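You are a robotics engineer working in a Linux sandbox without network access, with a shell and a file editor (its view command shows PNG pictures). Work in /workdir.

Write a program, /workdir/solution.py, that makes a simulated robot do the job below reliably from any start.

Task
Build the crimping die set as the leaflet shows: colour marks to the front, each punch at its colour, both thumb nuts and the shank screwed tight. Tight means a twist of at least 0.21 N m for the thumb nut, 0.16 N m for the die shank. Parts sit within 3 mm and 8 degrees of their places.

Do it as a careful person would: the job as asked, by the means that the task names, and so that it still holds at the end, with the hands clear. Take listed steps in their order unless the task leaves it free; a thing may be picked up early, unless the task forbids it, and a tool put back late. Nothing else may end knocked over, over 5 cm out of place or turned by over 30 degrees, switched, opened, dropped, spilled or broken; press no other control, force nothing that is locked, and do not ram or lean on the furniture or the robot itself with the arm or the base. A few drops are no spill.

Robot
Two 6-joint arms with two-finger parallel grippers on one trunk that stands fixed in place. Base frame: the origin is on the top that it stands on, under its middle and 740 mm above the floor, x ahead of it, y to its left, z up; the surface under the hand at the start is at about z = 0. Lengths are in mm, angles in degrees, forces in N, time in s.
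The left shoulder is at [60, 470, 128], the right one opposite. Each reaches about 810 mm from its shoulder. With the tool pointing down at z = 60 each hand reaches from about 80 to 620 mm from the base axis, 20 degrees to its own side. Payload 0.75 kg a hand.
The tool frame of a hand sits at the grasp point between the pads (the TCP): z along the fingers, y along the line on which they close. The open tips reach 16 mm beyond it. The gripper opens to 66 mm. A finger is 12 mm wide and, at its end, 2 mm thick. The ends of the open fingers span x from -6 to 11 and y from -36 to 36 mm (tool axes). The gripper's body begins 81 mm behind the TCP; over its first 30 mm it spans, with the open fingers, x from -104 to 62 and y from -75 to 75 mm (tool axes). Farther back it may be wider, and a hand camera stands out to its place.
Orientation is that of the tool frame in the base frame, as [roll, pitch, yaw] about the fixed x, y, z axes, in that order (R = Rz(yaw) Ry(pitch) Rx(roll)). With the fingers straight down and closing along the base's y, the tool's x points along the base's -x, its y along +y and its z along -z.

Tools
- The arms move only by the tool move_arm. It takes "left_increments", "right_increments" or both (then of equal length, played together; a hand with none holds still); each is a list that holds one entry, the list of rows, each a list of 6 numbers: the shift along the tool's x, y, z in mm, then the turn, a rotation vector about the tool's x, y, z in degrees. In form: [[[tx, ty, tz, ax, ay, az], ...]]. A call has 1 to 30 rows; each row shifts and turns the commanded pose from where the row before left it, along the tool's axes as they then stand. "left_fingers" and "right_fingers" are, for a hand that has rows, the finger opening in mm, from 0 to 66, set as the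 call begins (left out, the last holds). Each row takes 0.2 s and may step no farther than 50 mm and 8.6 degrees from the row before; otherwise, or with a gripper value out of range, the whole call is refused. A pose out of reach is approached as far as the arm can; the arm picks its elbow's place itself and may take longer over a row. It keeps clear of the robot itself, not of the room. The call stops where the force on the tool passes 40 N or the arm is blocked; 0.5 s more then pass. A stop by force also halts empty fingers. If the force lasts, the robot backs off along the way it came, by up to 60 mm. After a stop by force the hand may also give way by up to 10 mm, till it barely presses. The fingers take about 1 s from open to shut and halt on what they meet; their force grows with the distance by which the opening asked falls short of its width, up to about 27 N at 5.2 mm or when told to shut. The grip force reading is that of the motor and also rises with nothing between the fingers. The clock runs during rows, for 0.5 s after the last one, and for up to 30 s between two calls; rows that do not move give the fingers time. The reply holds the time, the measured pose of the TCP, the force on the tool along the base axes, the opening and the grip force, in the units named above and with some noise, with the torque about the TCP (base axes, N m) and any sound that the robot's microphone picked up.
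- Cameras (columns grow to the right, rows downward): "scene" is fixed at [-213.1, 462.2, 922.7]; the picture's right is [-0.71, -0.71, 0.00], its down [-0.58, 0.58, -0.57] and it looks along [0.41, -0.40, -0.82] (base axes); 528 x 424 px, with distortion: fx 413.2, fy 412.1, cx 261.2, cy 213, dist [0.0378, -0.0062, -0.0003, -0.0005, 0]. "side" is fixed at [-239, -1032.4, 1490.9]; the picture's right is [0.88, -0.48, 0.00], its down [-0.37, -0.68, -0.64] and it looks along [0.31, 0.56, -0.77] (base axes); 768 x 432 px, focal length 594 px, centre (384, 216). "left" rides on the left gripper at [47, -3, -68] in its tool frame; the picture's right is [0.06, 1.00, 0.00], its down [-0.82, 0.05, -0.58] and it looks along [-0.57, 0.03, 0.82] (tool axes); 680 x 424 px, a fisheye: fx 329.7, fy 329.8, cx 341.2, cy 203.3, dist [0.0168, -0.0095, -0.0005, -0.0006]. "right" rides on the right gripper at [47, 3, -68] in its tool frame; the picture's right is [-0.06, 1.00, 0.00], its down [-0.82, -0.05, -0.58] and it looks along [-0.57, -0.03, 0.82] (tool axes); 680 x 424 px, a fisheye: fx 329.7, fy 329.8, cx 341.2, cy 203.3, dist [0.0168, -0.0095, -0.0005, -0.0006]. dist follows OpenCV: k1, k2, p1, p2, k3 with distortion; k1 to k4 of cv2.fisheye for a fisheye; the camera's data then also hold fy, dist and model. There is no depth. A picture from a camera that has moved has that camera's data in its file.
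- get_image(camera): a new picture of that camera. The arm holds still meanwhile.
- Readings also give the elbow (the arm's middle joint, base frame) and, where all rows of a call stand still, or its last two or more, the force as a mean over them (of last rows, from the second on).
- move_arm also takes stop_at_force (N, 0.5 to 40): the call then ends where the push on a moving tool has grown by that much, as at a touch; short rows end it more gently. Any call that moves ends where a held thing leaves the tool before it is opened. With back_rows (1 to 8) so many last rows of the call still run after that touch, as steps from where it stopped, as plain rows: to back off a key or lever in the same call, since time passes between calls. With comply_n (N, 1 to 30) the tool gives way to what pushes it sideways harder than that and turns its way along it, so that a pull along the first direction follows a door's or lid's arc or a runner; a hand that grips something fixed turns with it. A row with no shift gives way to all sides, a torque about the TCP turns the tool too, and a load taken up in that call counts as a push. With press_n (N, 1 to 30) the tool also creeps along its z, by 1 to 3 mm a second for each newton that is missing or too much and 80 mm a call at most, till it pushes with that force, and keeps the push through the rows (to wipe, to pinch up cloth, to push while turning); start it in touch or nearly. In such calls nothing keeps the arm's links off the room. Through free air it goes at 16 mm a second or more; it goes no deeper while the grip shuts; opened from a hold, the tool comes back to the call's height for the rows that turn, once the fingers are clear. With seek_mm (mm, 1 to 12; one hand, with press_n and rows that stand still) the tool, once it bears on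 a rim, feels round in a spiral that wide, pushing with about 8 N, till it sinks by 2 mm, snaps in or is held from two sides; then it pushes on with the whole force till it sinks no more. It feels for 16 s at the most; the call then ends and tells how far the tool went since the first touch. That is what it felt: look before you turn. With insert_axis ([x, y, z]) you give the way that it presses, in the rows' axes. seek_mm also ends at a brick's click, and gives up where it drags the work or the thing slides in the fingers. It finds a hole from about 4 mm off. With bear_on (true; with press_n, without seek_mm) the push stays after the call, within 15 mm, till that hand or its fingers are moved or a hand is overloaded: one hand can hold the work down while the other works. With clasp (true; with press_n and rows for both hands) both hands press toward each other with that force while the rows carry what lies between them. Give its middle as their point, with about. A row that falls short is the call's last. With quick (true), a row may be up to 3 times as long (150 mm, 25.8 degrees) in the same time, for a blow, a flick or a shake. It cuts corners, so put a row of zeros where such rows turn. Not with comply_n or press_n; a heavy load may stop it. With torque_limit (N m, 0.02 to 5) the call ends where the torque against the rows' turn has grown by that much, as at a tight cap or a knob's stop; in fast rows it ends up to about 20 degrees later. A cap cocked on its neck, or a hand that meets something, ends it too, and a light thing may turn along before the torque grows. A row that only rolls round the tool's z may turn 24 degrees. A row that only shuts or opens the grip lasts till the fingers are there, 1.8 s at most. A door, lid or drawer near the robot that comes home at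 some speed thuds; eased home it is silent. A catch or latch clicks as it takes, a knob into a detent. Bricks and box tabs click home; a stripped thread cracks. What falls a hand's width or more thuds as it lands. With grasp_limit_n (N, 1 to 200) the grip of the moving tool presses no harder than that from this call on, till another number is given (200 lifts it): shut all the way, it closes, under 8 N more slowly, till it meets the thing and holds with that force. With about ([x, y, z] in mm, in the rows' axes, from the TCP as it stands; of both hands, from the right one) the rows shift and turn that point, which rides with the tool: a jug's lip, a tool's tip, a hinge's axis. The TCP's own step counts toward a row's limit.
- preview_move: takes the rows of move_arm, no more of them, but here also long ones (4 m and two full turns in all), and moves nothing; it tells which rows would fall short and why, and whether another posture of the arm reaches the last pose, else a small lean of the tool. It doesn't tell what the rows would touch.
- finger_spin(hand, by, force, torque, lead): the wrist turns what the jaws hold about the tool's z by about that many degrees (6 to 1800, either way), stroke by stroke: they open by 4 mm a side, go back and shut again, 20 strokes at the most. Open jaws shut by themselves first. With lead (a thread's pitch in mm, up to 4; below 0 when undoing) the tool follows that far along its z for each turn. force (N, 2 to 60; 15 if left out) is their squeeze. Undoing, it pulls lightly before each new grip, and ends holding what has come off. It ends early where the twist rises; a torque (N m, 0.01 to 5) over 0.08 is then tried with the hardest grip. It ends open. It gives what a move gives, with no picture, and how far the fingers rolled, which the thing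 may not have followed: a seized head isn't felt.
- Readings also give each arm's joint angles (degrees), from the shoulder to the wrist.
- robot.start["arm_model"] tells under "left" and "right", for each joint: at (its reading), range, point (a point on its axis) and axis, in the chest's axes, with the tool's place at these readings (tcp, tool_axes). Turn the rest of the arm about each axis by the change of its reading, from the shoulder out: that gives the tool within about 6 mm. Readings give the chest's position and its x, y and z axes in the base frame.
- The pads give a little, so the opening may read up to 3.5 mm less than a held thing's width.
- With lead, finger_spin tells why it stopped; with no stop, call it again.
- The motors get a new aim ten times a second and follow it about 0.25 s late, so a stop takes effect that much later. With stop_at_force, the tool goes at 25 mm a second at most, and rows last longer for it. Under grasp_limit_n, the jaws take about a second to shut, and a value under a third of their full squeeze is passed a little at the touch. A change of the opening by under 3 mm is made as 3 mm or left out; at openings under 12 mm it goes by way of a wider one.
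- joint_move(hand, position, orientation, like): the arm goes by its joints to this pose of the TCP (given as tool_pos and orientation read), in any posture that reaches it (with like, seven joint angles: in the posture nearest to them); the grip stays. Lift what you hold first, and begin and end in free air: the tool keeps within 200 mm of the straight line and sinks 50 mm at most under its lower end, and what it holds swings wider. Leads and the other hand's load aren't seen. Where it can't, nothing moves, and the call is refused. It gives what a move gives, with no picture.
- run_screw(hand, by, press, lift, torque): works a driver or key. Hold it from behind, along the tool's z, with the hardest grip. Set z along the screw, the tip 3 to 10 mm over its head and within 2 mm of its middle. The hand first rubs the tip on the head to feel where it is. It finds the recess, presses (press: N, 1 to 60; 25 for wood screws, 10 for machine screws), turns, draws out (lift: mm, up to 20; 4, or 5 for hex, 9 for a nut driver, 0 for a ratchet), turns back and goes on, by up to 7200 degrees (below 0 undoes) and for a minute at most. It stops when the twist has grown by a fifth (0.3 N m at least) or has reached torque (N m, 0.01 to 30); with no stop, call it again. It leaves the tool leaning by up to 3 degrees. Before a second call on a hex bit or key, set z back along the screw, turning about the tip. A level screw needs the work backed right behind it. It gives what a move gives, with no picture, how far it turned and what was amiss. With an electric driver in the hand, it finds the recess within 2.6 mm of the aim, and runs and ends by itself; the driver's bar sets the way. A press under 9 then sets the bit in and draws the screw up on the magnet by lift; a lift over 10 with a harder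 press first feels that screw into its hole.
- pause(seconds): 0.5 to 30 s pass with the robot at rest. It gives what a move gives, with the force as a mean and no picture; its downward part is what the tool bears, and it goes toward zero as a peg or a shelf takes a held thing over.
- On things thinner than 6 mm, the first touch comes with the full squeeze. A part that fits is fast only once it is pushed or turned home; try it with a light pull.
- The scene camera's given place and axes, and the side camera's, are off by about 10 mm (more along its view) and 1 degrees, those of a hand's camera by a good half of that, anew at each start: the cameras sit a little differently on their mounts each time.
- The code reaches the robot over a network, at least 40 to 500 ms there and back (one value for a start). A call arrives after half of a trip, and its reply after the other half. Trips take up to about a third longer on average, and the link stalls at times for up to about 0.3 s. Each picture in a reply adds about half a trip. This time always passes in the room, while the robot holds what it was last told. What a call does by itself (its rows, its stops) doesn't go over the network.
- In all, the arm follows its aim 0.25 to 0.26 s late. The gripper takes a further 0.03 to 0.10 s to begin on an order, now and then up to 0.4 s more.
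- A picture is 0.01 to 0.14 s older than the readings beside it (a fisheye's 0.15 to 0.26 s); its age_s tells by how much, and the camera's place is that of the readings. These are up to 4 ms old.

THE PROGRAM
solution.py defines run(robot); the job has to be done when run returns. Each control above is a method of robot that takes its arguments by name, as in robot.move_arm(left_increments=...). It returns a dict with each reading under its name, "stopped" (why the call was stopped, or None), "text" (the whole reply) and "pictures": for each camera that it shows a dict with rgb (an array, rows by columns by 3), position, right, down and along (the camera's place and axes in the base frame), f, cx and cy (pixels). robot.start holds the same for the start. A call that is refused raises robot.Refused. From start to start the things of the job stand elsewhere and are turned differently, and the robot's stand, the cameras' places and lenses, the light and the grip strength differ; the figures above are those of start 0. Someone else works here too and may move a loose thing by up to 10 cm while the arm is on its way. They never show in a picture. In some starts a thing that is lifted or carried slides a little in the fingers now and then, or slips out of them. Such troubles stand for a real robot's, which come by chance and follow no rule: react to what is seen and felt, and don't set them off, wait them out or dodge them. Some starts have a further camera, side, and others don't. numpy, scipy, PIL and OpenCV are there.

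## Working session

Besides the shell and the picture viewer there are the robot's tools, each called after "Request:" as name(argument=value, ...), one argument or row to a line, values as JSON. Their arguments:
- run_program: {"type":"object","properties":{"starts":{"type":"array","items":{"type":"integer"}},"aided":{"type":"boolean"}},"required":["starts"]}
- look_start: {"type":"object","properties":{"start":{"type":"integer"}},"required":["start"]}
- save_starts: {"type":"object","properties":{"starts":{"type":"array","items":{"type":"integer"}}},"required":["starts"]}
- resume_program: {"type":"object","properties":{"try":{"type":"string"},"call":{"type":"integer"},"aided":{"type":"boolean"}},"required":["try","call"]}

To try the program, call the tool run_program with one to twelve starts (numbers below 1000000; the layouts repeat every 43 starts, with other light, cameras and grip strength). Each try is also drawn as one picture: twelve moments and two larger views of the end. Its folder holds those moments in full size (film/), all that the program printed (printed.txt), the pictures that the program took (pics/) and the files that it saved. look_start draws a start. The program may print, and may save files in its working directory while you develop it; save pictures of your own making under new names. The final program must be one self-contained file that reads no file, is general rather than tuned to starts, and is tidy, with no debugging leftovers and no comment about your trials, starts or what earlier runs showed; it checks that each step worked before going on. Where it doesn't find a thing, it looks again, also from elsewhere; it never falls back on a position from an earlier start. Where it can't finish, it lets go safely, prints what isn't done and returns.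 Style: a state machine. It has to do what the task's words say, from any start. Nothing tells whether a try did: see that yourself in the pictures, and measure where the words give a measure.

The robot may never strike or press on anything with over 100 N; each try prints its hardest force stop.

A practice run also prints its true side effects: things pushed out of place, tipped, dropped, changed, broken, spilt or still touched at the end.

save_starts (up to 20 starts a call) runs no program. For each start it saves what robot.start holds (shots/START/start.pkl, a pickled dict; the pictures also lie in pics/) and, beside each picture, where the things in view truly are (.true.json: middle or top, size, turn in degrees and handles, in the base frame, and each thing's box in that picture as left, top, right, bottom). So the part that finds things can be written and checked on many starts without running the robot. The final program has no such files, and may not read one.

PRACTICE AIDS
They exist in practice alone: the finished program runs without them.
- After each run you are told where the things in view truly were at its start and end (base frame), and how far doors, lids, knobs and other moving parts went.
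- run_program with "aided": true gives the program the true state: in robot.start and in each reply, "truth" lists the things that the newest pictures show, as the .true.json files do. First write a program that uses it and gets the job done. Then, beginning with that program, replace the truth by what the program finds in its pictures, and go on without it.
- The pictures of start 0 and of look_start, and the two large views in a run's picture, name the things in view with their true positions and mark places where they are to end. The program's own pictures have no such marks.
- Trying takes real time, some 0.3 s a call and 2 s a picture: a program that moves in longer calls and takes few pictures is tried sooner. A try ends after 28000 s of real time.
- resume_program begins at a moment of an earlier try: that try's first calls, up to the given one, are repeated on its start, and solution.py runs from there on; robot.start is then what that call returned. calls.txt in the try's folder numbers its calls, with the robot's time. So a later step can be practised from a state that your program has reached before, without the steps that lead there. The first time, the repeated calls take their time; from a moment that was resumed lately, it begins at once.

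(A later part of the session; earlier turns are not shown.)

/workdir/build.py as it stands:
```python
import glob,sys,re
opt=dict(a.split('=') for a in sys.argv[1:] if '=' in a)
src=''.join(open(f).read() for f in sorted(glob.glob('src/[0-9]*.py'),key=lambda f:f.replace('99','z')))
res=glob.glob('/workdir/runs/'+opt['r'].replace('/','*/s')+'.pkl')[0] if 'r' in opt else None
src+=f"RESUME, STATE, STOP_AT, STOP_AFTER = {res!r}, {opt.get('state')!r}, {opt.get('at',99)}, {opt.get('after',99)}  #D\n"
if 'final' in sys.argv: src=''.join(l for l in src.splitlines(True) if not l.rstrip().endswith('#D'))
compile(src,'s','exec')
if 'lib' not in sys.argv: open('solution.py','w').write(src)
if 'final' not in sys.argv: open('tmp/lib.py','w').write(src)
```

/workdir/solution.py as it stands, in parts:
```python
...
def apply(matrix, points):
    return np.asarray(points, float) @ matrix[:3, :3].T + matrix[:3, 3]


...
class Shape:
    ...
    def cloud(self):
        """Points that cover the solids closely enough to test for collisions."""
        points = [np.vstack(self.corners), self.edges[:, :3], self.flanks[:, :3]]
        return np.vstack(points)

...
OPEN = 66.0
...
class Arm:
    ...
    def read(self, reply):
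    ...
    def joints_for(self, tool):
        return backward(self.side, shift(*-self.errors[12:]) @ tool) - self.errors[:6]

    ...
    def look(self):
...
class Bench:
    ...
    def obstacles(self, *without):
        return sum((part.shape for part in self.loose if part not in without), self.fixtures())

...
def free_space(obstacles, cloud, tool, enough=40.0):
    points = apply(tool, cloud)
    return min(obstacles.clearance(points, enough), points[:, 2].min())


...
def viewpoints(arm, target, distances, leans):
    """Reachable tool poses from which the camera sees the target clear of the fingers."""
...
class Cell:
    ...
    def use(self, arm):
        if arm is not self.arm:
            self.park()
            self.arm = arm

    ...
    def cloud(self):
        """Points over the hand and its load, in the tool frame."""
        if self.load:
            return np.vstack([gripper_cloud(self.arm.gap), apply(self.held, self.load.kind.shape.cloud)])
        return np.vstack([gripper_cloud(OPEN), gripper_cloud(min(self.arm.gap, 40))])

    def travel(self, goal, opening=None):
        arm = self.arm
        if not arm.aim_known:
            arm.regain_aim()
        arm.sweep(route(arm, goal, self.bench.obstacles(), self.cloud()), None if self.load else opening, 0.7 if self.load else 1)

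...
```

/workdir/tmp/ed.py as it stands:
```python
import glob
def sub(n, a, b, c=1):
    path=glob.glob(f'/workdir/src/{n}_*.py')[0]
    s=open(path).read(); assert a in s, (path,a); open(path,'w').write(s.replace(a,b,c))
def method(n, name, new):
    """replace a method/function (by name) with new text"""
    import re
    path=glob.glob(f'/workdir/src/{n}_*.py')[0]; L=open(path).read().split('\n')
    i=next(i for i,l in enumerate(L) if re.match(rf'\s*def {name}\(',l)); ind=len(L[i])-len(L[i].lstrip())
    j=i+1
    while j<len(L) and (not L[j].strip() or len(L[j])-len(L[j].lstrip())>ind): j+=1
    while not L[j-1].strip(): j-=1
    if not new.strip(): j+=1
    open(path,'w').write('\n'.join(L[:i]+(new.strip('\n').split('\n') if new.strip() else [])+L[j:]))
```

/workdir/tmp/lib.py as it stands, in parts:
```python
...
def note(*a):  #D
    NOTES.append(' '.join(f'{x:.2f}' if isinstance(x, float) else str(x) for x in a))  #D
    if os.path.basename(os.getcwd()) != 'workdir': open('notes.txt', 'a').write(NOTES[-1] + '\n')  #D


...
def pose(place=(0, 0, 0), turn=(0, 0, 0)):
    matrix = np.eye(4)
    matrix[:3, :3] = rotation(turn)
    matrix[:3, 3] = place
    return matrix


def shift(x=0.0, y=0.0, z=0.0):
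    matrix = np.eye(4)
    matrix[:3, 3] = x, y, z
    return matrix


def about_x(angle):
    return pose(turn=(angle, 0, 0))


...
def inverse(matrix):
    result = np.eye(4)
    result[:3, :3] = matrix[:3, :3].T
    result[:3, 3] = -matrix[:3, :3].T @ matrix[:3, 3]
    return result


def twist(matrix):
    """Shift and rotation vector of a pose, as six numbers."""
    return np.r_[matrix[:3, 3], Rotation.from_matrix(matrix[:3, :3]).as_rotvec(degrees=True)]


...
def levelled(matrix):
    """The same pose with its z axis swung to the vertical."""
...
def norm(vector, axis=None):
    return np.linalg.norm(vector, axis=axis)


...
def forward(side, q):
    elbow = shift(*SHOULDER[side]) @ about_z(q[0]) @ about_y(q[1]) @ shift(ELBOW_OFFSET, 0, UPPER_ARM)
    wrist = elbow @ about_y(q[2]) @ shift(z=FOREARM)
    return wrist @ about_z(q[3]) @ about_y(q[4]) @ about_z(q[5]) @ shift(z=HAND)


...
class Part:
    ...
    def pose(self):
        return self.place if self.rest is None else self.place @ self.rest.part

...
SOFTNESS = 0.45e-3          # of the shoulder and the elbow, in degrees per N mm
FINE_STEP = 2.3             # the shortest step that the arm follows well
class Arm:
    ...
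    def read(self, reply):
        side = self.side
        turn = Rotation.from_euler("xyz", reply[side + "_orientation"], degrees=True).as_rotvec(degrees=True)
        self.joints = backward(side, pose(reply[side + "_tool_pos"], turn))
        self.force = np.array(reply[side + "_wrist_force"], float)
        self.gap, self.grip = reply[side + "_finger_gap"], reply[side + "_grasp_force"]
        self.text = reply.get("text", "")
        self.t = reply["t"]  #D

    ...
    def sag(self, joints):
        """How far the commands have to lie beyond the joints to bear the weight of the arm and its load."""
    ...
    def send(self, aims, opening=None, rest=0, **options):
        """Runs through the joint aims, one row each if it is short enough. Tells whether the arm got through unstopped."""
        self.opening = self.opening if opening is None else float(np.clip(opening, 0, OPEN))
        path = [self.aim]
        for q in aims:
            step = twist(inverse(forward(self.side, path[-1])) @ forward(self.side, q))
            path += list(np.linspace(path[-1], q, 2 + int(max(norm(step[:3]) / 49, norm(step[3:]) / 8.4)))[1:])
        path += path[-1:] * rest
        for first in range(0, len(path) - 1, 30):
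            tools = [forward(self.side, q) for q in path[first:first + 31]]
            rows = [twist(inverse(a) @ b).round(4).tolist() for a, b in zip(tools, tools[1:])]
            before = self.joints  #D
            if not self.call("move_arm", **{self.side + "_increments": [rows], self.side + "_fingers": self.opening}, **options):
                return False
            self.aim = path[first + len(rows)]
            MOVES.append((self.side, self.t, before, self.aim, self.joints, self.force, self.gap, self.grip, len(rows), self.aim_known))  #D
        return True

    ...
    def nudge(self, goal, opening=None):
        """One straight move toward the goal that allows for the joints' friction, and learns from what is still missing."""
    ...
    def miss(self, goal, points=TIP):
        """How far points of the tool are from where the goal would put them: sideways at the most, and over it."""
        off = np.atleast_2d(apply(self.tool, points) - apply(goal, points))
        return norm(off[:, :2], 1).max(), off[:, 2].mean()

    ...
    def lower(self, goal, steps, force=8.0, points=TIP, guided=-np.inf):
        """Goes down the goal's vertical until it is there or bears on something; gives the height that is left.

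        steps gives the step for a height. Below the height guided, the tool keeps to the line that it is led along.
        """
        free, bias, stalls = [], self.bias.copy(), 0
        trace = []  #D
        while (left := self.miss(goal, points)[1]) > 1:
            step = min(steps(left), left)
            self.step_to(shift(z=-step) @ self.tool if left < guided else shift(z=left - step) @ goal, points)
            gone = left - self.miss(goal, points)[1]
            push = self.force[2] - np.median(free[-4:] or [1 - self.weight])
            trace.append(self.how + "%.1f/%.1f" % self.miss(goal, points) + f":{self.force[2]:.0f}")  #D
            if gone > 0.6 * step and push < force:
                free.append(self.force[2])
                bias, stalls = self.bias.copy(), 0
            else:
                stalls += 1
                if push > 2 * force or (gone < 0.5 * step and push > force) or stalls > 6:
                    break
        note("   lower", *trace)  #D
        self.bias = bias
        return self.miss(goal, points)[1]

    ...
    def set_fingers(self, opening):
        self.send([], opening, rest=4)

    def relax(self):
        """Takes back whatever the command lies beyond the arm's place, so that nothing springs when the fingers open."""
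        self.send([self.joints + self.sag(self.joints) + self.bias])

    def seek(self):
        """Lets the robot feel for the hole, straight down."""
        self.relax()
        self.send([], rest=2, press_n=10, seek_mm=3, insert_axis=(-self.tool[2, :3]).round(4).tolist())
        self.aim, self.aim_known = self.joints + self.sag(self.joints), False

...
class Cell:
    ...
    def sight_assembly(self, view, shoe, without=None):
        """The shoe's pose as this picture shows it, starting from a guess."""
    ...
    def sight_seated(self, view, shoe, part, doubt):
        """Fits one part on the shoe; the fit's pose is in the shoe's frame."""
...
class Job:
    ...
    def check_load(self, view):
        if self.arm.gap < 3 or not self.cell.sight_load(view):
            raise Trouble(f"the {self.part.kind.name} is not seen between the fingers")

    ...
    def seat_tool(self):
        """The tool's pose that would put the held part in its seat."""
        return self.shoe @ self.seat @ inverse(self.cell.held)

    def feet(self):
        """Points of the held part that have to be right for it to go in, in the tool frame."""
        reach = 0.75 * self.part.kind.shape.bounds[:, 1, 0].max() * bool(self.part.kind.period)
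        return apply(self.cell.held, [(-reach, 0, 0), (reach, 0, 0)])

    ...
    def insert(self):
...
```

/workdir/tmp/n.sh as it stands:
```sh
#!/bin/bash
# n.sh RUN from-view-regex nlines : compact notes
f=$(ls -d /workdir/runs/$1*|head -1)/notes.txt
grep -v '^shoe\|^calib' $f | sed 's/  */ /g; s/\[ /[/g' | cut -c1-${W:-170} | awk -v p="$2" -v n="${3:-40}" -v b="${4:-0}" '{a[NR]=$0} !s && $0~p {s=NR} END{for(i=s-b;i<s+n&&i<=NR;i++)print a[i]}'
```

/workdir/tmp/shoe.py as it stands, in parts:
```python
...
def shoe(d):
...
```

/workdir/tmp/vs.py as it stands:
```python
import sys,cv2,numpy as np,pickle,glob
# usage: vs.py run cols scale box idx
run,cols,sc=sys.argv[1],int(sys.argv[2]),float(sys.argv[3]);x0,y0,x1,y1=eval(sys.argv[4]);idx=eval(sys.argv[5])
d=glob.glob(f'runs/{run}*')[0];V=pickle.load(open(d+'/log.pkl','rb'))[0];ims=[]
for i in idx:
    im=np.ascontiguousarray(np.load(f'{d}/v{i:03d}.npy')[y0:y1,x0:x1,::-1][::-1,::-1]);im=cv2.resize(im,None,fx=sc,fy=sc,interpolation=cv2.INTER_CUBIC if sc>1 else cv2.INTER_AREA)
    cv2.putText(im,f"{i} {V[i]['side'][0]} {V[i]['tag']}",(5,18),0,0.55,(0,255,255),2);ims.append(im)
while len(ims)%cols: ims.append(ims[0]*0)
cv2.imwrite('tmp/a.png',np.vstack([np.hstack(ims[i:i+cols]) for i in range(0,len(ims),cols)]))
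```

```bash
cd /workdir && grep -v '^==\|^   close\|  load\|  part\|   lower' runs/025_start9/notes.txt | sed 's/  */ /g; s/\[ /[/g' | cut -c1-420 | head -75
```

```text
 gap [3. 7.9 1.8 0.7 0.4 3.5] 15.40 16.86 33.30 [0.5 -0. 1. 0.3 0.3 0.3]
plan red punch upright [150. 0.] left 0.00 None [305.4 70.8 54. ] [-57.7 25.2 77.7 -1.7 76.4 -6.6]
 gap [3.6 7.8 4.4 1.1 0.6 4. ] 15.60 16.85 32.70 [0.3 0.6 1.6 0.2 0.1 -0.2]
 shoe 7 0.66 383 [0.5 0.3 1.4 -0.1 -0.2 0.3]
 seated 7 punch plate 0.83 155 [-0.7 -0.1 1.5 0.1 0.1 -0.1]
 shoe 8 0.68 315 [-0.3 -0.5 -1.9 -0.1 0.5 -0.1]
 seated 8 punch plate 0.85 115 [-0.8 -0.1 0.4 -0.1 -0.1 0. ]
 left 0.23
 shoe 9 0.67 318 [1.4 0.6 1.4 0.3 -0. 0.1]
 seated 9 red punch 0.96 24 [-0.3 0.1 -1.9 -0.2 0.5 150. ]
plan yellow punch upright [176.5 -233.2] right 1.05 None [303.3 46.7 54. ] [64.5 40.2 53.5 1. 75.6 -17.9]
 gap [3.6 7.1 3. 0.7 0.7 3.2] 15.40 16.86 32.70 [-0.1 0.1 -0.5 0. 0.2 -0.1]
 shoe 13 0.81 316 [1.9 -0.8 2. 0.4 -1.1 0.1]
 seated 13 punch plate 0.93 91 [0.1 -0.1 1. -0. 0.2 0.1]
 shoe 14 0.66 343 [-0. 0.3 -1.9 -0.2 -0.2 -0.5]
 seated 14 punch plate 0.88 91 [0.4 -0.4 1.6 -0. 0.3 -0. ]
 left -2.14
 shoe 15 0.61 387 [-0.1 0.4 -0.8 0.3 0.5 0.1]
 seated 15 yellow punch 0.96 25 [0. -0.3 -0.1 1.2 0.2 105. ]
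plan green punch upright [182.4 -274.7] right 0.95 None [300.3 21.2 54. ] [65. 43.3 47.1 -2.7 88.1 -16.7]
 gap [3.3 4.8 3.4 0.8 0.5 1.7] 15.40 16.87 32.90 [-0. -0.1 0.4 0.1 0.3 0.6]
 shoe 19 0.66 433 [-0.5 0.2 0.6 0.4 -0.1 -0. ]
 seated 19 punch plate 0.83 86 [0.4 -0.5 0.8 0.1 0.1 0.1]
 shoe 20 0.65 401 [-0.6 -0.3 -2.2 -0.2 -0.2 0.1]
 seated 20 punch plate 0.74 69 [0.7 -0.6 1.1 0.1 0.4 -0. ]
 left 0.20
 shoe 21 0.62 420 [-0.4 1.1 0.4 0.9 0.5 -0.4]
 seated 21 green punch 0.96 25 [-0. 0.2 0.1 -0.1 1. 120. ]
plan top plate upright [481.1 -163.1] right 10.24 upright [150. 0. 0.] [80. 32.8 83.4 -2.7 62.6 22.7]
 gap [2.9 6.1 3.5 0.4 0.8 1.8] 45.50 46.02 33.10 [-0. 2.3 0.5 0.1 0.2 0.1]
plan top plate upright [150. 0.] left 0.11 None [303. 46.2 99. ] [-59.8 28.7 69.8 -1.7 80.9 36.6]
 gap [3.1 7.6 5.4 1. 0.8 3.9] 45.50 46.00 32.50 [-0.1 0.4 1.5 0.1 -0.1 0.5]
 shoe 29 0.57 224 [2.9 -0.4 -1.1 -0.1 -1.1 0.8]
 shoe 30 0.50 206 [0.5 1.5 0.7 0.1 -0.3 -0.8]
 left 1.75
 shoe 33 0.72 147 [-3.2 -0.3 1.6 -0.3 0.4 -0.3]
 seated 33 top plate 0.87 87 [0.6 -0. 0.2 0.1 -0.1 -179.6]
plan thumb nut upright [340.7 -232.6] right 0.00 None [295.4 -29.3 109. ] [62.8 29.7 66.3 -2.6 82.7 -3.8]
 gap [3.4 7.2 3.4 0.5 0.4 1.8] 30.10 31.23 33.30 [0.9 0.4 1.3 0.2 0.1 0.3]
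 shoe 37 0.68 307 [-0.1 -0.2 0.1 -0.1 0.1 0.5]
 shoe 38 0.68 245 [0.2 -0.4 -0.1 -0.1 0. 0. ]
 left 9.20
 spin 3.86 8.26 66.00 ['t: 1037.1', 'fingers rolled: 461.0', 'strokes: 8']
 spin 4.87 -0.15 65.80 ['t: 1105.4', 'fingers rolled: 182.0', 'strokes: 4']
STOPPED right finger_spin the grip shut on nothing []
 spin 2.20 -1.97 36.10 ['t: 1148.9', 'fingers rolled: 0.0', 'strokes: 0', 'stopped: the grip shut on nothing']
 shoe 43 0.61 402 [-0.5 0.4 0.1 -0. -0.4 -0. ]
 seated 43 thumb nut 0.57 61 [0.7 -1.1 5.8 -1.1 0. 120. ]
plan thumb nut upright [265.1 -192.6] right 10.00 upright [150. 0. 0.] [80.2 31.8 84.4 -2.7 62.4 -7.1]
 gap [3.4 6.1 2.6 0.9 1.5 2.4] 29.40 30.96 33.30 [0.3 -0.6 0.6 0.2 0.2 0.1]
plan thumb nut upright [150. 0.] left 0.00 None [309.8 122.4 109. ] [-53.7 15.7 87.8 -1.7 76. -2.9]
 gap [3.6 7.2 4.5 1.2 0.4 3.4] 30.10 30.93 33.10 [1. 0.9 1.7 0.2 0.1 -0.3]
 shoe 51 0.69 301 [-0.2 0.4 2.2 0.4 -0.3 -0.1]
 shoe 52 0.72 267 [0. -0.3 -1.2 -0.4 -0. -0.1]
 left 6.75
STOPPED left finger_spin the twist at the wrist rose to the torque asked for []
 spin 0.68 -1.78 65.80 ['t: 1289.6', 'fingers rolled: 214.0', 'strokes: 5', 'stopped: the twist at the wrist rose to the torque asked for']
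STOPPED left finger_spin the twist at the wrist rose to the torque asked for []
 spin 1.10 -2.09 43.70 ['t: 1328.3', 'fingers rolled: 337.0', 'strokes: 4', 'stopped: the twist at the wrist rose to the torque asked for']
STOPPED left finger_spin the twist at the wrist rose to the torque asked for []
 spin 1.48 -1.97 45.30 ['t: 1341.9', 'fingers rolled: 12.0', 'strokes: 2', 'stopped: the twist at the wrist rose to the torque asked for']
 shoe 57 0.64 401 [0.4 0.2 0.9 -0.5 0.6 0. ]
 seated 57 thumb nut 0.59 61 [-0.4 -0.5 5. -3.6 2. 150. ]
plan shank lying [382.2 -360.5] right 40.49 upright [260. -110. 0.] [38.6 19.4 119.8 64.8 55.6 -126.1]
 gap [3.5 6.4 3.6 0.9 0.7 2.4] 25.10 26.00 33.30 [-0.7 -1.2 1. 0.4 0.3 -0.8]
TROUBLE the shank met something over the table
plan shank upright [106. 22.] left 0.88 None [303. 46.4 109. ] [-59.5 27.5 67.6 -1.7 84.3 6.4]
 gap [3.5 6.3 4.6 1.6 1.1 3.4] 25.10 25.78 32.90 [-1.1 0.3 1.5 -0.2 -0. -0.5]
 shoe 66 0.82 257 [0.1 0. 0.6 -0.1 0.1 -0. ]
 seated 66 top plate 0.98 53 [0.2 -0. -0.2 0.1 0. -180. ]
 shoe 67 0.66 232 [0.6 -0.3 -0.2 -0.4 -0.2 -0.5]
 seated 67 top plate 0.88 43 [-0. -0. 0.1 -0.2 -0.1 179.9]
STOPPED left move_arm None ['left hand out of reach, approached as far as the arm can: row 1 (row 1: joint 6 at its end (1 is at the shoulder); short by 4.0 mm and 4.0 degrees)']
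TROUBLE the left arm was stopped
plan shank upright [172. 88.] left 0.00 None [303.4 46.6 109. ] [-59.5 27.5 67.5 -1.7 84.4 7. ]
```

```bash
cd /workdir && python tmp/vs.py 025 3 1.0 170,20,510,300 "[39,40,41,42,43,53,54,56,57]"; grep -n 'finger_spin' runs/025_start9/calls.txt
```

```text
816:816 1037.1 s finger_spin
818:818 1105.4 s finger_spin
820:820 1148.9 s finger_spin
896:896 1289.6 s finger_spin
898:898 1328.3 s finger_spin
900:900 1341.9 s finger_spin
```

View /workdir/tmp/a.png

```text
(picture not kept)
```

```bash
cd /workdir && ls runs/025_start9/film | tr '\n' ' '; python -c "
import cv2;print(cv2.imread('/workdir/runs/025_start9/film.png').shape)"
```

```text
00_585s.png 01_650s.png 02_688s.png 03_763s.png 04_803s.png 05_896s.png 06_943s.png 07_1105s.png 08_1164s.png 09_1328s.png 10_1399s.png 11_1508s.png (1000, 1280, 3)
```

```bash
cd /workdir && python -c "
import cv2
im=cv2.imread('/workdir/runs/025_start9/film.png');cv2.imwrite('tmp/a.png',im[520:])"; cat runs/025_start9/printed.txt | tail -5 | cut -c1-300; ls runs/025_start9/pics | tail -3
```

```text
set_down: the shank met something over the table
align: the left arm was stopped
align: move_arm was refused: row 1 steps farther than a row can; nothing moved
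Not done: shank
983_right.png
985_right.json
985_right.png
```

View /workdir/tmp/a.png

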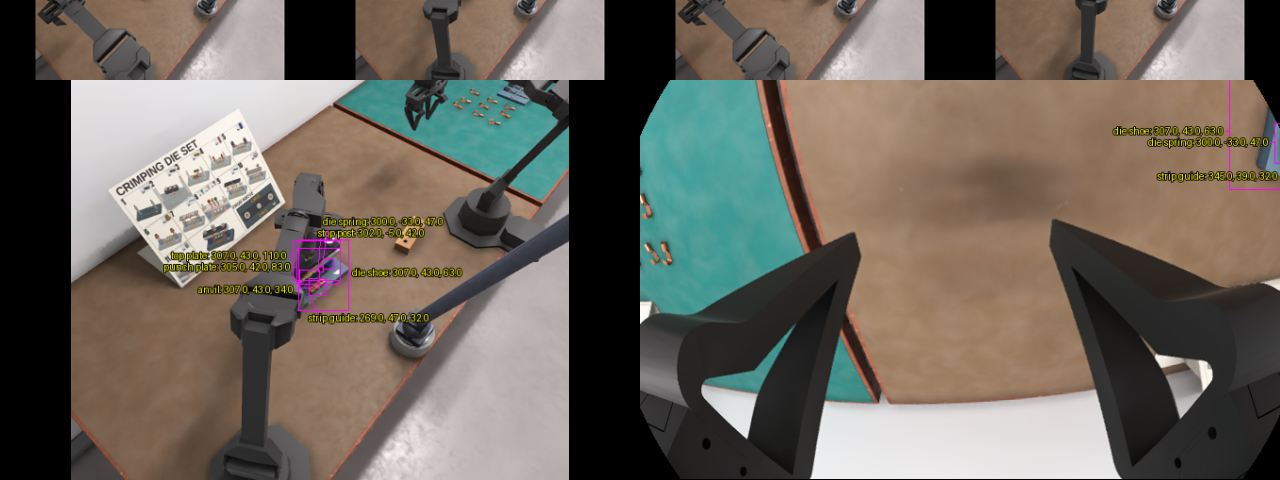

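```bash
cd /workdir && grep '^==' runs/025_start9/notes.txt | tail -44 | awk '{printf "%s:%s ", $2, substr($4,7)}'; echo; W=260 tmp/n.sh 025 'plan shank lying' 16; grep -B3 -A3 'left 9.20\|left 6.75' runs/025_start9/notes.txt | grep 'close\|lower'
cat > tmp/probe.py <<'E'
def probe(self):
    cell=self.cell
    for arm,x in ((cell.arms[1],-76),(cell.arms[0],76)):
        cell.use(arm)
        target=apply(self.bench.shoe,(x,0,112))
        ob,cl=self.bench.obstacles(),cell.cloud()
        opts=[(t,d,l) for t,d,l in viewpoints(arm,target,(150,180),(30,38,44)) if free_space(ob,cl,t)>22]
        opts.sort(key=lambda o:-o[2]+o[1]/10+abs(arm.joints_for(o[0])[3:]-(0,60,0)).sum()/20)
        cell.travel(opts[0][0],OPEN);arm.look()
E
cat >> build.py <<'E'
if opt.get('state')=='probe': open('solution.py','a').write(open('tmp/probe.py').read()+'Job.probe=probe\n')
E
```

```text
release:772 verify:777 choose:778 approach:778 grasp:792 lift:797 align:800 screw:808 release:821 verify:826 choose:827 approach:827 grasp:837 lift:841 set_down:844 choose:863 approach:863 grasp:872 lift:876 align:879 screw:887 release:901 verify:906 choose:907 approach:907 grasp:917 lift:922 set_down:925 recover:935 put_down:943 set_down:943 choose:961 approach:961 grasp:970 lift:977 align:980 recover:987 put_down:988 set_down:988 choose:1005 approach:1005 grasp:1012 lift:1019 align:1022 
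plan shank lying [382.2 -360.5] right 40.49 upright [260. -110. 0.] [38.6 19.4 119.8 64.8 55.6 -126.1]
== approach t=1348 calls=907
 part 58 shank lying 0.84 0.72 94 [0.3 -0.3 -0.3 0. 0.1 0.3]
 close n1.4/4.3 g1.7/0.1
 part 59 shank lying 0.83 0.70 93 [-1.4 -0. 0.2 0. -0. -0. ]
 close g1.0/5.0 g1.4/2.6 g0.4/-0.5
== grasp t=1365 calls=917
 lower g0.9/14.1:2 g1.0/8.1:1 g0.5/1.8:2 g0.7/-0.7:2
 gap [3.5 6.4 3.6 0.9 0.7 2.4] 25.10 26.00 33.30 [-0.7 -1.2 1. 0.4 0.3 -0.8]
== lift t=1370 calls=922
 load 60 0.78 87 [0.4 0.2 -1.4 -0.2 -0.4 0.3]
== set_down t=1372 calls=925
 load 61 0.84 87 [-0.1 0. 0.2 0.3 -3.8 -0.3]
 lower n0.4/50.1:-4 n0.5/43.2:0 g0.3/36.2:1 g0.3/29.5:1 g0.8/21.7:1 g0.7/15.2:1 g2.1/12.5:0 g0.9/10.3:1
TROUBLE the shank met something over the table
== recover t=1384 calls=935
   close n1.0/5.9 n0.7/4.6 n0.2/1.3
   lower n0.8/17.6:1 n0.6/16.3:-1 n0.5/12.9:1 g0.3/12.2:1 g0.5/9.6:0 g0.7/9.2:5
   close n0.8/6.0 g0.2/3.3 g0.1/0.5
   lower g0.0/17.0:1 g0.1/14.8:1 g0.6/13.6:2 g1.5/11.4:3 g1.4/9.1:5 g1.8/6.8:6 g1.9/6.8:9
```

```bash
cd /workdir && python build.py after=2 r=025_start9/907 state=probe
```

```text
(no output)
```

Request:
resume_program(
  try="025_start9",
  call=907,
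)

```text
start 9: the program ran to its end; ended at 1365 s after 6 calls; force stops 0; side effects: die nut on the floor; picture: runs/026_start9/film.png
truly, at the start (base frame, mm): die shoe middle [307.0, 43.0, 63.0], turned -96.0 degrees; anvil middle [262.0, 226.0, 12.0], turned -8.0 degrees; strip guide middle [429.0, 9.0, 10.0], turned -105.0 degrees; stop post middle [331.0, 270.0, 20.0], turned 6.0 degrees; die spring middle [142.0, 215.0, 25.0], turned 68.0 degrees; guide bush middle [543.0, 449.0, 14.0], turned 60.0 degrees; strip guide middle [184.0, -80.0, 10.0], turned -41.0 degrees; stop post middle [176.0, 359.0, 20.0], turned 138.0 degrees; die spring middle [455.0, 314.0, 25.0], turned 158.0 degrees; guide bush middle [285.0, 308.0, 14.0], turned -175.0 degrees; punch plate middle [441.0, 158.0, 6.0], turned 82.0 degrees; wire punch middle [191.0, -319.0, 26.0], turned -82.0 degrees; sleeve punch middle [179.0, -236.0, 26.0], turned -82.0 degrees; trim punch middle [185.0, -277.0, 26.0], turned -82.0 degrees; top plate middle [482.0, -168.0, 11.0], turned 106.0 degrees; thumb nut middle [268.0, -195.0, 8.0], turned -121.0 degrees
truly, at the end (base frame, mm): die shoe middle [307.0, 43.0, 63.0], turned -96.0 degrees; anvil middle [307.0, 43.0, 34.0], turned -96.0 degrees; strip guide middle [269.0, 47.0, 32.0], turned -96.0 degrees; stop post middle [302.0, -5.0, 42.0], turned -50.0 degrees; die spring middle [315.0, 119.0, 47.0], turned 40.0 degrees; guide bush middle [299.0, -33.0, 86.0], turned -7.0 degrees; strip guide middle [345.0, 39.0, 32.0], turned -96.0 degrees; stop post middle [312.0, 90.0, 42.0], turned -95.0 degrees; die spring middle [300.0, -33.0, 47.0], turned 115.0 degrees; guide bush middle [314.0, 118.0, 86.0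], turned 175.0 degrees; punch plate middle [306.0, 42.0, 83.0], turned -96.0 degrees; wire punch middle [164.0, -22.0, 7.0], turned -12.0 degrees; sleeve punch middle [305.0, 41.0, 77.0], turned -73.0 degrees; trim punch middle [304.0, 17.0, 77.0], turned -57.0 degrees; top plate middle [307.0, 43.0, 110.0], turned 84.0 degrees; thumb nut middle [-1703.0, 428.0, -724.0], turned 172.0 degrees
Not done: shank
```

```bash
cd /workdir && python tmp/vs.py 026 2 2.0 220,30,460,230 "[0,1]"
```

```text
(no output)
```

View /workdir/tmp/a.png

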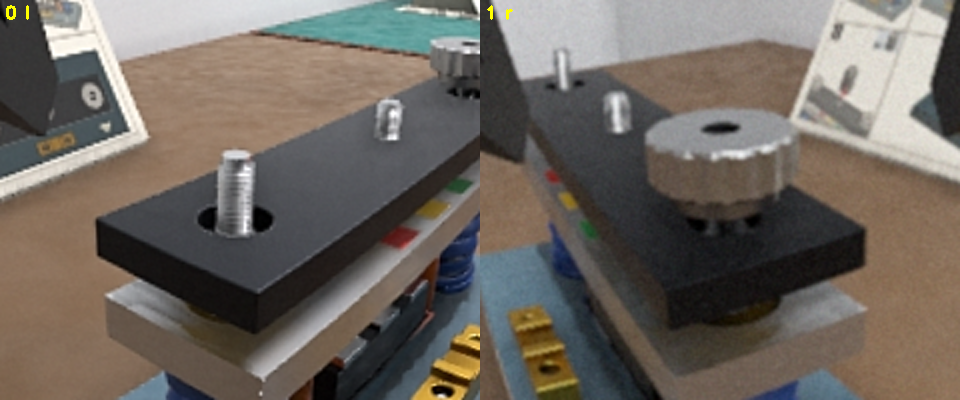

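```bash
cd /workdir && cat > tmp/e.py <<'E'
import sys; sys.path.insert(0,'tmp')
from ed import *
sub(5,'''            push = self.force[2] - np.median(free[-4:] or [1 - self.weight])
''','''            push = self.force[2] + self.weight - np.clip(np.median(free[-4:] or [1]), 0, 3)
''')
sub(5,'''            if gone > 0.6 * step and push < force:
                free.append(self.force[2])''','''            if gone > 0.6 * step and push < force:
                free.append(self.force[2] + self.weight)''')
sub(5,'''    def seek(self):''','''    def roll(self, to, down=0.0, opening=None, **options):
        """Turns the last joint to this angle while sinking a little. Tells whether it got there unstopped."""
        aim = self.aim + self.joints_for(shift(z=-down) @ self.tool) - self.joints
        return self.send([np.r_[aim[:5], to]], opening, rest=1, **options)

    def seek(self):''')
sub(5,'''        self.gap, self.grip =''','''        self.torque = np.array(reply[side + "_torque"], float)
        self.gap, self.grip =''')
E
python tmp/e.py
cat > tmp/probe.py <<'E'
def probe(self):
    cell,arm,step,part=self.cell,self.arm,self.step,self.part
    foot=self.feet()
    def st(tag): note(tag,'j6',arm.joints[5],'tool',twist(inverse(self.shoe@step.seat)@arm.tool)[:3],'F',arm.force,'Tz',arm.torque[2],'gap',arm.gap,[l for l in arm.text.split('\n') if 'stop' in l or 'sound' in l or 'hear' in l])
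    def see():
        view=arm.look();shoe=cell.sight_assembly(view,self.shoe,without=part)
        if shoe is not None:self.shoe=shoe
        fit=cell.sight_seated(view,self.shoe,part,(1,1,3,2,2,3));part.place=shift(z=fit.pose[2,3]-109)@step.seat
    left=arm.lower(self.seat_tool(),lambda left:FINE_STEP,force=3,points=foot);st('down')
    self.check_load(arm.look())
    arm.roll(75,0.3,torque_limit=0.3);st('r1');arm.roll(155,0.3,torque_limit=0.3);st('r2')
    self.check_load(arm.look())
    arm.relax();arm.set_fingers(arm.gap+14);cell.load=None;part.step,part.place=step,shift(z=left)@step.seat;st('open')
    for k in range(8):
        arm.roll(0);see();arm.roll(-155);st('back')
        arm.set_fingers(0);st('shut')
        ok=arm.roll(155,1.2,torque_limit=0.3);st('turn')
        arm.relax();arm.set_fingers(45)
        if not ok:break
    arm.roll(0);see()
E
python build.py after=0 r=025_start9/808 state=probe
```

```text
(no output)
```

Request:
resume_program(
  try="025_start9",
  call=808,
)

```text
start 9: the program ran to its end; ended at 982 s after 18 calls; force stops 0; side effects: die nut is still touched; picture: runs/027_start9/film.png
truly, at the start (base frame, mm): die shoe middle [307.0, 43.0, 63.0], turned -96.0 degrees; anvil middle [262.0, 226.0, 12.0], turned -8.0 degrees; strip guide middle [429.0, 9.0, 10.0], turned -105.0 degrees; stop post middle [331.0, 270.0, 20.0], turned 6.0 degrees; die spring middle [142.0, 215.0, 25.0], turned 68.0 degrees; guide bush middle [543.0, 449.0, 14.0], turned 60.0 degrees; strip guide middle [184.0, -80.0, 10.0], turned -41.0 degrees; stop post middle [176.0, 359.0, 20.0], turned 138.0 degrees; die spring middle [455.0, 314.0, 25.0], turned 158.0 degrees; guide bush middle [285.0, 308.0, 14.0],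 turned -175.0 degrees; punch plate middle [441.0, 158.0, 6.0], turned 82.0 degrees; wire punch middle [191.0, -319.0, 26.0], turned -82.0 degrees; sleeve punch middle [179.0, -236.0, 26.0], turned -82.0 degrees; trim punch middle [185.0, -277.0, 26.0], turned -82.0 degrees; top plate middle [482.0, -168.0, 11.0], turned 106.0 degrees; thumb nut middle [268.0, -195.0, 8.0], turned -121.0 degrees
truly, at the end (base frame, mm): die shoe middle [307.0, 43.0, 63.0], turned -96.0 degrees; anvil middle [307.0, 43.0, 34.0], turned -96.0 degrees; strip guide middle [269.0, 47.0, 32.0], turned -96.0 degrees; stop post middle [302.0, -5.0, 42.0], turned -50.0 degrees; die spring middle [315.0, 119.0, 47.0], turned 40.0 degrees; guide bush middle [300.0, -33.0, 86.0], turned -7.0 degrees; strip guide middle [345.0, 39.0, 32.0], turned -96.0 degrees; stop post middle [312.0, 90.0, 42.0], turned -95.0 degrees; die spring middle [300.0, -33.0, 47.0], turned 115.0 degrees; guide bush middle [315.0, 118.0, 86.0], turned 175.0 degrees; punch plate middle [306.0, 42.0, 83.0], turned -96.0 degrees; wire punch middle [165.0, -22.0, 7.0], turned -59.0 degrees; sleeve punch middle [305.0, 42.0, 77.0], turned -73.0 degrees; trim punch middle [303.0, 18.0, 77.0], turned -55.0 degrees; top plate middle [307.0, 43.0, 110.0], turned 84.0 degrees; thumb nut middle [268.0, -195.0, 8.0], turned -121.0 degrees
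probe: move_arm was refused: row 1 steps farther than a row can; nothing moved
Not done: thumb nut, thumb nut, shank
```

```bash
cd /workdir && W=260 tmp/n.sh 027 '==' 70
```

```text
== probe t=956 calls=808
 lower n0.7/18.9:-0 n0.6/16.5:-0 g0.5/16.2:2 g0.6/14.8:2 g0.7/12.0:3 g1.0/9.5:6 g0.9/9.4:10
down j6 -4.44 tool [-0.3 -0.4 27.5] F [-2.3 -1.8 10.4] Tz -0.07 gap 29.90 []
 load 0 0.70 54 [-1.2 -0.1 1.9 0.4 0.3 0. ]
r1 j6 74.41 tool [0.3 1.6 26.7] F [-1.1 -1.7 8.5] Tz 0.07 gap 29.70 []
r2 j6 154.54 tool [2.1 -0.2 25.9] F [-6.2 -8.9 4.7] Tz 0.09 gap 29.40 []
 load 1 0.78 54 [1.3 -0.1 -0.7 0.1 -5. 0. ]
open j6 154.60 tool [2.1 -0.2 26. ] F [-0.1 0.7 -0.5] Tz 0.00 gap 43.50 []
 shoe 2 0.65 244 [-0.1 0.4 0.6 0.4 0.3 -0.1]
 seated 2 thumb nut 0.57 63 [-0.9 -0.1 8.2 -0.6 -1.4 0. ]
back j6 -154.62 tool [1.8 0.2 26.2] F [0.6 1.4 1. ] Tz -0.03 gap 43.50 []
shut j6 -154.87 tool [0.8 -1.2 26.1] F [0.7 2.9 0. ] Tz 0.01 gap 30.10 []
TROUBLE move_arm was refused: row 1 steps farther than a row can; nothing moved
```

```bash
cd /workdir && cat > tmp/e.py <<'E'
import sys; sys.path.insert(0,'tmp')
from ed import *
sub(5,"2 + int(max(norm(step[:3]) / 49, norm(step[3:]) / 8.4)))","2 + int(max(norm(step[:3]) / 48, norm(step[3:]) / 8.3, abs(q - path[-1])[5] / 16)))")
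sub(5,"        return self.send([np.r_[aim[:5], to]], opening, rest=1, **options)","        rows = 1 + int(abs(to - self.aim[5]) / 8)\n        return self.send(np.linspace(self.aim, np.r_[aim[:5], to], rows + 1)[1:], opening, rest=1, **options)")
sub(5,", abs(q - path[-1])[5] / 16","")
E
python tmp/e.py; python build.py after=0 r=025_start9/808 state=probe
```

```text
(no output)
```

Request:
resume_program(
  try="025_start9",
  call=808,
)

```text
start 9: the program ran to its end; ended at 1163 s after 78 calls; force stops 0; side effects: none; picture: runs/028_start9/film.png
truly, at the start (base frame, mm): die shoe middle [307.0, 43.0, 63.0], turned -96.0 degrees; anvil middle [262.0, 226.0, 12.0], turned -8.0 degrees; strip guide middle [429.0, 9.0, 10.0], turned -105.0 degrees; stop post middle [331.0, 270.0, 20.0], turned 6.0 degrees; die spring middle [142.0, 215.0, 25.0], turned 68.0 degrees; guide bush middle [543.0, 449.0, 14.0], turned 60.0 degrees; strip guide middle [184.0, -80.0, 10.0], turned -41.0 degrees; stop post middle [176.0, 359.0, 20.0], turned 138.0 degrees; die spring middle [455.0, 314.0, 25.0], turned 158.0 degrees; guide bush middle [285.0, 308.0, 14.0], turned -175.0 degrees; punch plate middle [441.0, 158.0, 6.0], turned 82.0 degrees; wire punch middle [191.0, -319.0, 26.0], turned -82.0 degrees; sleeve punch middle [179.0, -236.0, 26.0], turned -82.0 degrees; trim punch middle [185.0, -277.0, 26.0], turned -82.0 degrees; top plate middle [482.0, -168.0, 11.0], turned 106.0 degrees; thumb nut middle [268.0, -195.0, 8.0], turned -121.0 degrees
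truly, at the end (base frame, mm): die shoe middle [307.0, 43.0, 63.0], turned -96.0 degrees; anvil middle [307.0, 43.0, 34.0], turned -96.0 degrees; strip guide middle [269.0, 47.0, 32.0], turned -96.0 degrees; stop post middle [302.0, -5.0, 42.0], turned -50.0 degrees; die spring middle [315.0, 119.0, 47.0], turned 40.0 degrees; strip guide middle [345.0, 39.0, 32.0], turned -96.0 degrees; stop post middle [312.0, 90.0, 42.0], turned -95.0 degrees; die spring middle [300.0, -33.0, 47.0], turned 115.0 degrees; guide bush middle [315.0, 118.0, 86.0], turned 175.0 degrees; punch plate middle [306.0, 42.0, 83.0], turned -96.0 degrees; wire punch middle [165.0, -22.0, 7.0], turned -59.0 degrees; top plate middle [307.0, 43.0, 110.0], turned 84.0 degrees; thumb nut middle [268.0, -195.0, 8.0], turned -121.0 degrees; thumb nut middle [299.0, -33.0, 122.0], turned -95.0 degrees; die shank middle [384.0, -364.0, 13.0], turned -53.0 degrees; punch block middle [185.0, -278.0, 15.0], turned -82.0 degrees
Not done: thumb nut, thumb nut, shank
```

```bash
cd /workdir && W=260 tmp/n.sh 028 '==' 70 | grep -v '^ shoe\|^back'
```

```text
== probe t=956 calls=808
 lower n0.7/18.9:-0 n0.7/16.0:-0 g0.8/14.1:0 g0.8/10.6:1 g0.8/10.5:2 g0.8/9.4:6
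down j6 -4.58 tool [-0.2 -0.2 27.5] F [-2.9 -4.1 5.8] Tz -0.07 gap 29.90 []
 load 0 0.72 54 [-1.3 -0.1 2. 0.3 -0.1 0. ]
r1 j6 74.68 tool [0.3 1.6 27. ] F [-4.8 -7. 6. ] Tz 0.11 gap 29.70 []
r2 j6 154.27 tool [2.3 0.1 26.1] F [-5.4 -9.3 5.1] Tz 0.12 gap 29.40 []
 load 1 0.77 53 [1.3 -0.2 -0.1 0.3 -4.8 0.1]
open j6 154.29 tool [1.8 -0. 26.3] F [0.8 2.3 -0.1] Tz -0.01 gap 43.50 []
 seated 2 thumb nut 0.45 62 [-0.4 -0.3 8.8 -1.2 0.3 0. ]
shut j6 -154.81 tool [0.3 -0.9 28.7] F [-1.9 -1.4 -0.1] Tz 0.02 gap 30.10 []
turn j6 154.43 tool [-0.4 0.3 28.5] F [1.5 1.9 -0.9] Tz 0.09 gap 29.40 []
 seated 3 thumb nut 0.59 63 [-0.3 -0.4 8.2 -0.4 -1.9 0. ]
shut j6 -154.67 tool [-1.5 1.2 32.5] F [-0.7 -0.3 -0.3] Tz -0.07 gap 29.90 []
turn j6 154.66 tool [-2.7 -0.2 32.6] F [0.7 3.2 -0.3] Tz 0.06 gap 29.40 []
 seated 4 thumb nut 0.58 62 [-0.9 -0.3 7. -0.5 -0.7 -0. ]
shut j6 -154.92 tool [-4.2 2.5 38.2] F [2.6 5. 1.5] Tz 0.03 gap 0.00 []
turn j6 154.70 tool [-3.6 1.4 38.3] F [0.3 1.8 -0.6] Tz 0.07 gap 0.00 []
 seated 5 thumb nut 0.57 61 [-0.6 -0.3 7.7 0.2 -1. -0. ]
shut j6 -154.96 tool [-4.8 2.9 44.6] F [1.6 3.2 1.1] Tz -0.01 gap 0.00 []
turn j6 154.94 tool [-4.5 1.5 45. ] F [-1. -1.6 -1.3] Tz 0.07 gap 0.00 []
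 seated 6 thumb nut 0.62 61 [-0.5 -0.3 7.8 -0. -1.2 -0. ]
shut j6 -154.66 tool [-6.1 2.6 53.1] F [0.8 1.2 0.9] Tz -0.02 gap 0.00 []
turn j6 155.00 tool [-5.9 2.4 53.5] F [0.4 0.6 -0.2] Tz 0.04 gap 0.00 []
 seated 7 thumb nut 0.56 61 [-0.2 -0.2 8.2 0.1 -1.2 -0. ]
shut j6 -154.61 tool [-6. 3.1 62.6] F [-0.9 -2.7 -1.6] Tz -0.03 gap 0.00 []
turn j6 154.88 tool [-6. 2.5 63.1] F [0.1 -1.7 -1.4] Tz 0.06 gap 0.00 []
 seated 8 thumb nut 0.62 61 [-0.5 -0.3 7.9 0.3 -0.4 0. ]
shut j6 -154.43 tool [-7.1 3.5 73.5] F [-0.7 -0.4 -0.6] Tz -0.03 gap 0.00 []
turn j6 155.07 tool [-7. 3.1 73.4] F [1. -1. -0.5] Tz 0.07 gap 0.00 []
 seated 9 thumb nut 0.66 61 [-0.5 -0.5 8.2 0.3 -0.1 0. ]
shut j6 -154.45 tool [-7.7 3.3 86.1] F [-0.4 -1.4 -0.6] Tz 0.01 gap 0.00 []
turn j6 155.00 tool [-6.2 2.8 85.8] F [-2. -4.7 -2.8] Tz 0.05 gap 0.00 []
 seated 10 thumb nut 0.65 62 [-0.2 -0.5 9. 0.4 0.2 -0. ]
```

```bash
cd /workdir && cat > tmp/e.py <<'E'
import sys; sys.path.insert(0,'tmp')
from ed import *
method(5,'relax','''
    def relax(self):
        """Takes back whatever the command lies beyond the arm's place, so that nothing springs when the fingers open."""
        tool, push = forward(self.side, self.joints), self.force + (0, 0, self.weight)
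        levers = np.array([forward(self.side, self.joints + 0.01 * axis)[:3, 3] - tool[:3, 3] for axis in np.eye(6)[:3]]) / np.radians(0.01)
        neutral = self.joints + self.sag(self.joints)
        if self.aim_known:
            self.bias[:3] = np.clip(self.aim[:3] + SOFTNESS * levers @ push - neutral[:3], -0.7, 0.7)
        note("   relax", self.force, self.bias * 10, self.aim_known)  #D
        self.send([neutral + self.bias * (1, 1, 1, 0, 0, 0)])
        self.direction = np.zeros(6)
''')
E
python tmp/e.py
cat > tmp/probe.py <<'E'
def probe(self):
    cell,arm,step,part=self.cell,self.arm,self.step,self.part
    foot=self.feet()
    def st(tag): note(tag,'j6',arm.joints[5],'tool',twist(inverse(self.shoe@step.seat)@arm.tool)[:3],'F',arm.force,'Tz',arm.torque[2],'gap',arm.gap,[l for l in arm.text.split('\n') if 'stop' in l or 'sound' in l or 'hear' in l])
    def see():
        view=arm.look();shoe=cell.sight_assembly(view,self.shoe,without=part)
        if shoe is not None:self.shoe=shoe
        fit=cell.sight_seated(view,self.shoe,part,(1,1,3,2,2,3));part.place=shift(z=fit.pose[2,3]-109)@step.seat
    left=arm.lower(self.seat_tool(),lambda left:FINE_STEP,force=3,points=foot);st('down')
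    arm.roll(155,0.6,torque_limit=0.3);st('r2')
    arm.relax();arm.set_fingers(arm.gap+14);cell.load=None;part.step,part.place=step,shift(z=left)@step.seat;st('open')
    stops=0
    for k in range(9):
        arm.roll(0);see();arm.roll(-155)
        h=max(0,left-1.5*k-2)
        goal=levelled(arm.tool@about_x(180))@about_x(180);goal[:3,3]=apply(self.shoe@step.seat,(0,0,21+h))
        for _ in range(3):
            a,o=arm.miss(goal,(0,0,8))
            if a<1.2 and abs(o)<2:break
            arm.nudge(goal)
        arm.set_fingers(0);st('shut')
        ok=arm.roll(155,1.5,torque_limit=0.3);st('turn')
        arm.relax();arm.set_fingers(45)
        stops+=not ok
        if stops>1:break
    arm.roll(0);see()
E
python build.py after=0 r=025_start9/808 state=probe
```

```text
(no output)
```

Request:
resume_program(
  try="025_start9",
  call=808,
)

```text
start 9: the program ran to its end; ended at 1160 s after 91 calls; force stops 0; side effects: none; picture: runs/029_start9/film.png
truly, at the start (base frame, mm): die shoe middle [307.0, 43.0, 63.0], turned -96.0 degrees; anvil middle [262.0, 226.0, 12.0], turned -8.0 degrees; strip guide middle [429.0, 9.0, 10.0], turned -105.0 degrees; stop post middle [331.0, 270.0, 20.0], turned 6.0 degrees; die spring middle [142.0, 215.0, 25.0], turned 68.0 degrees; guide bush middle [543.0, 449.0, 14.0], turned 60.0 degrees; strip guide middle [184.0, -80.0, 10.0], turned -41.0 degrees; stop post middle [176.0, 359.0, 20.0], turned 138.0 degrees; die spring middle [455.0, 314.0, 25.0], turned 158.0 degrees; guide bush middle [285.0, 308.0, 14.0], turned -175.0 degrees; punch plate middle [441.0, 158.0, 6.0], turned 82.0 degrees; wire punch middle [191.0, -319.0, 26.0], turned -82.0 degrees; sleeve punch middle [179.0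, -236.0, 26.0], turned -82.0 degrees; trim punch middle [185.0, -277.0, 26.0], turned -82.0 degrees; top plate middle [482.0, -168.0, 11.0], turned 106.0 degrees; thumb nut middle [268.0, -195.0, 8.0], turned -121.0 degrees
truly, at the end (base frame, mm): die shoe middle [307.0, 43.0, 63.0], turned -96.0 degrees; anvil middle [307.0, 43.0, 34.0], turned -96.0 degrees; strip guide middle [269.0, 47.0, 32.0], turned -96.0 degrees; stop post middle [302.0, -5.0, 42.0], turned -50.0 degrees; die spring middle [315.0, 119.0, 47.0], turned 40.0 degrees; strip guide middle [345.0, 39.0, 32.0], turned -96.0 degrees; stop post middle [312.0, 90.0, 42.0], turned -95.0 degrees; die spring middle [300.0, -33.0, 47.0], turned 115.0 degrees; guide bush middle [315.0, 118.0, 86.0], turned 175.0 degrees; punch plate middle [306.0, 42.0, 83.0], turned -96.0 degrees; wire punch middle [165.0, -22.0, 7.0], turned -59.0 degrees; top plate middle [307.0, 43.0, 110.0], turned 84.0 degrees; thumb nut middle [268.0, -195.0, 8.0], turned -121.0 degrees; thumb nut middle [299.0, -33.0, 117.0], turned -68.0 degrees; die shank middle [384.0, -364.0, 13.0], turned -53.0 degrees; punch block middle [185.0, -278.0, 15.0], turned -82.0 degrees
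Not done: thumb nut, thumb nut, shank
```

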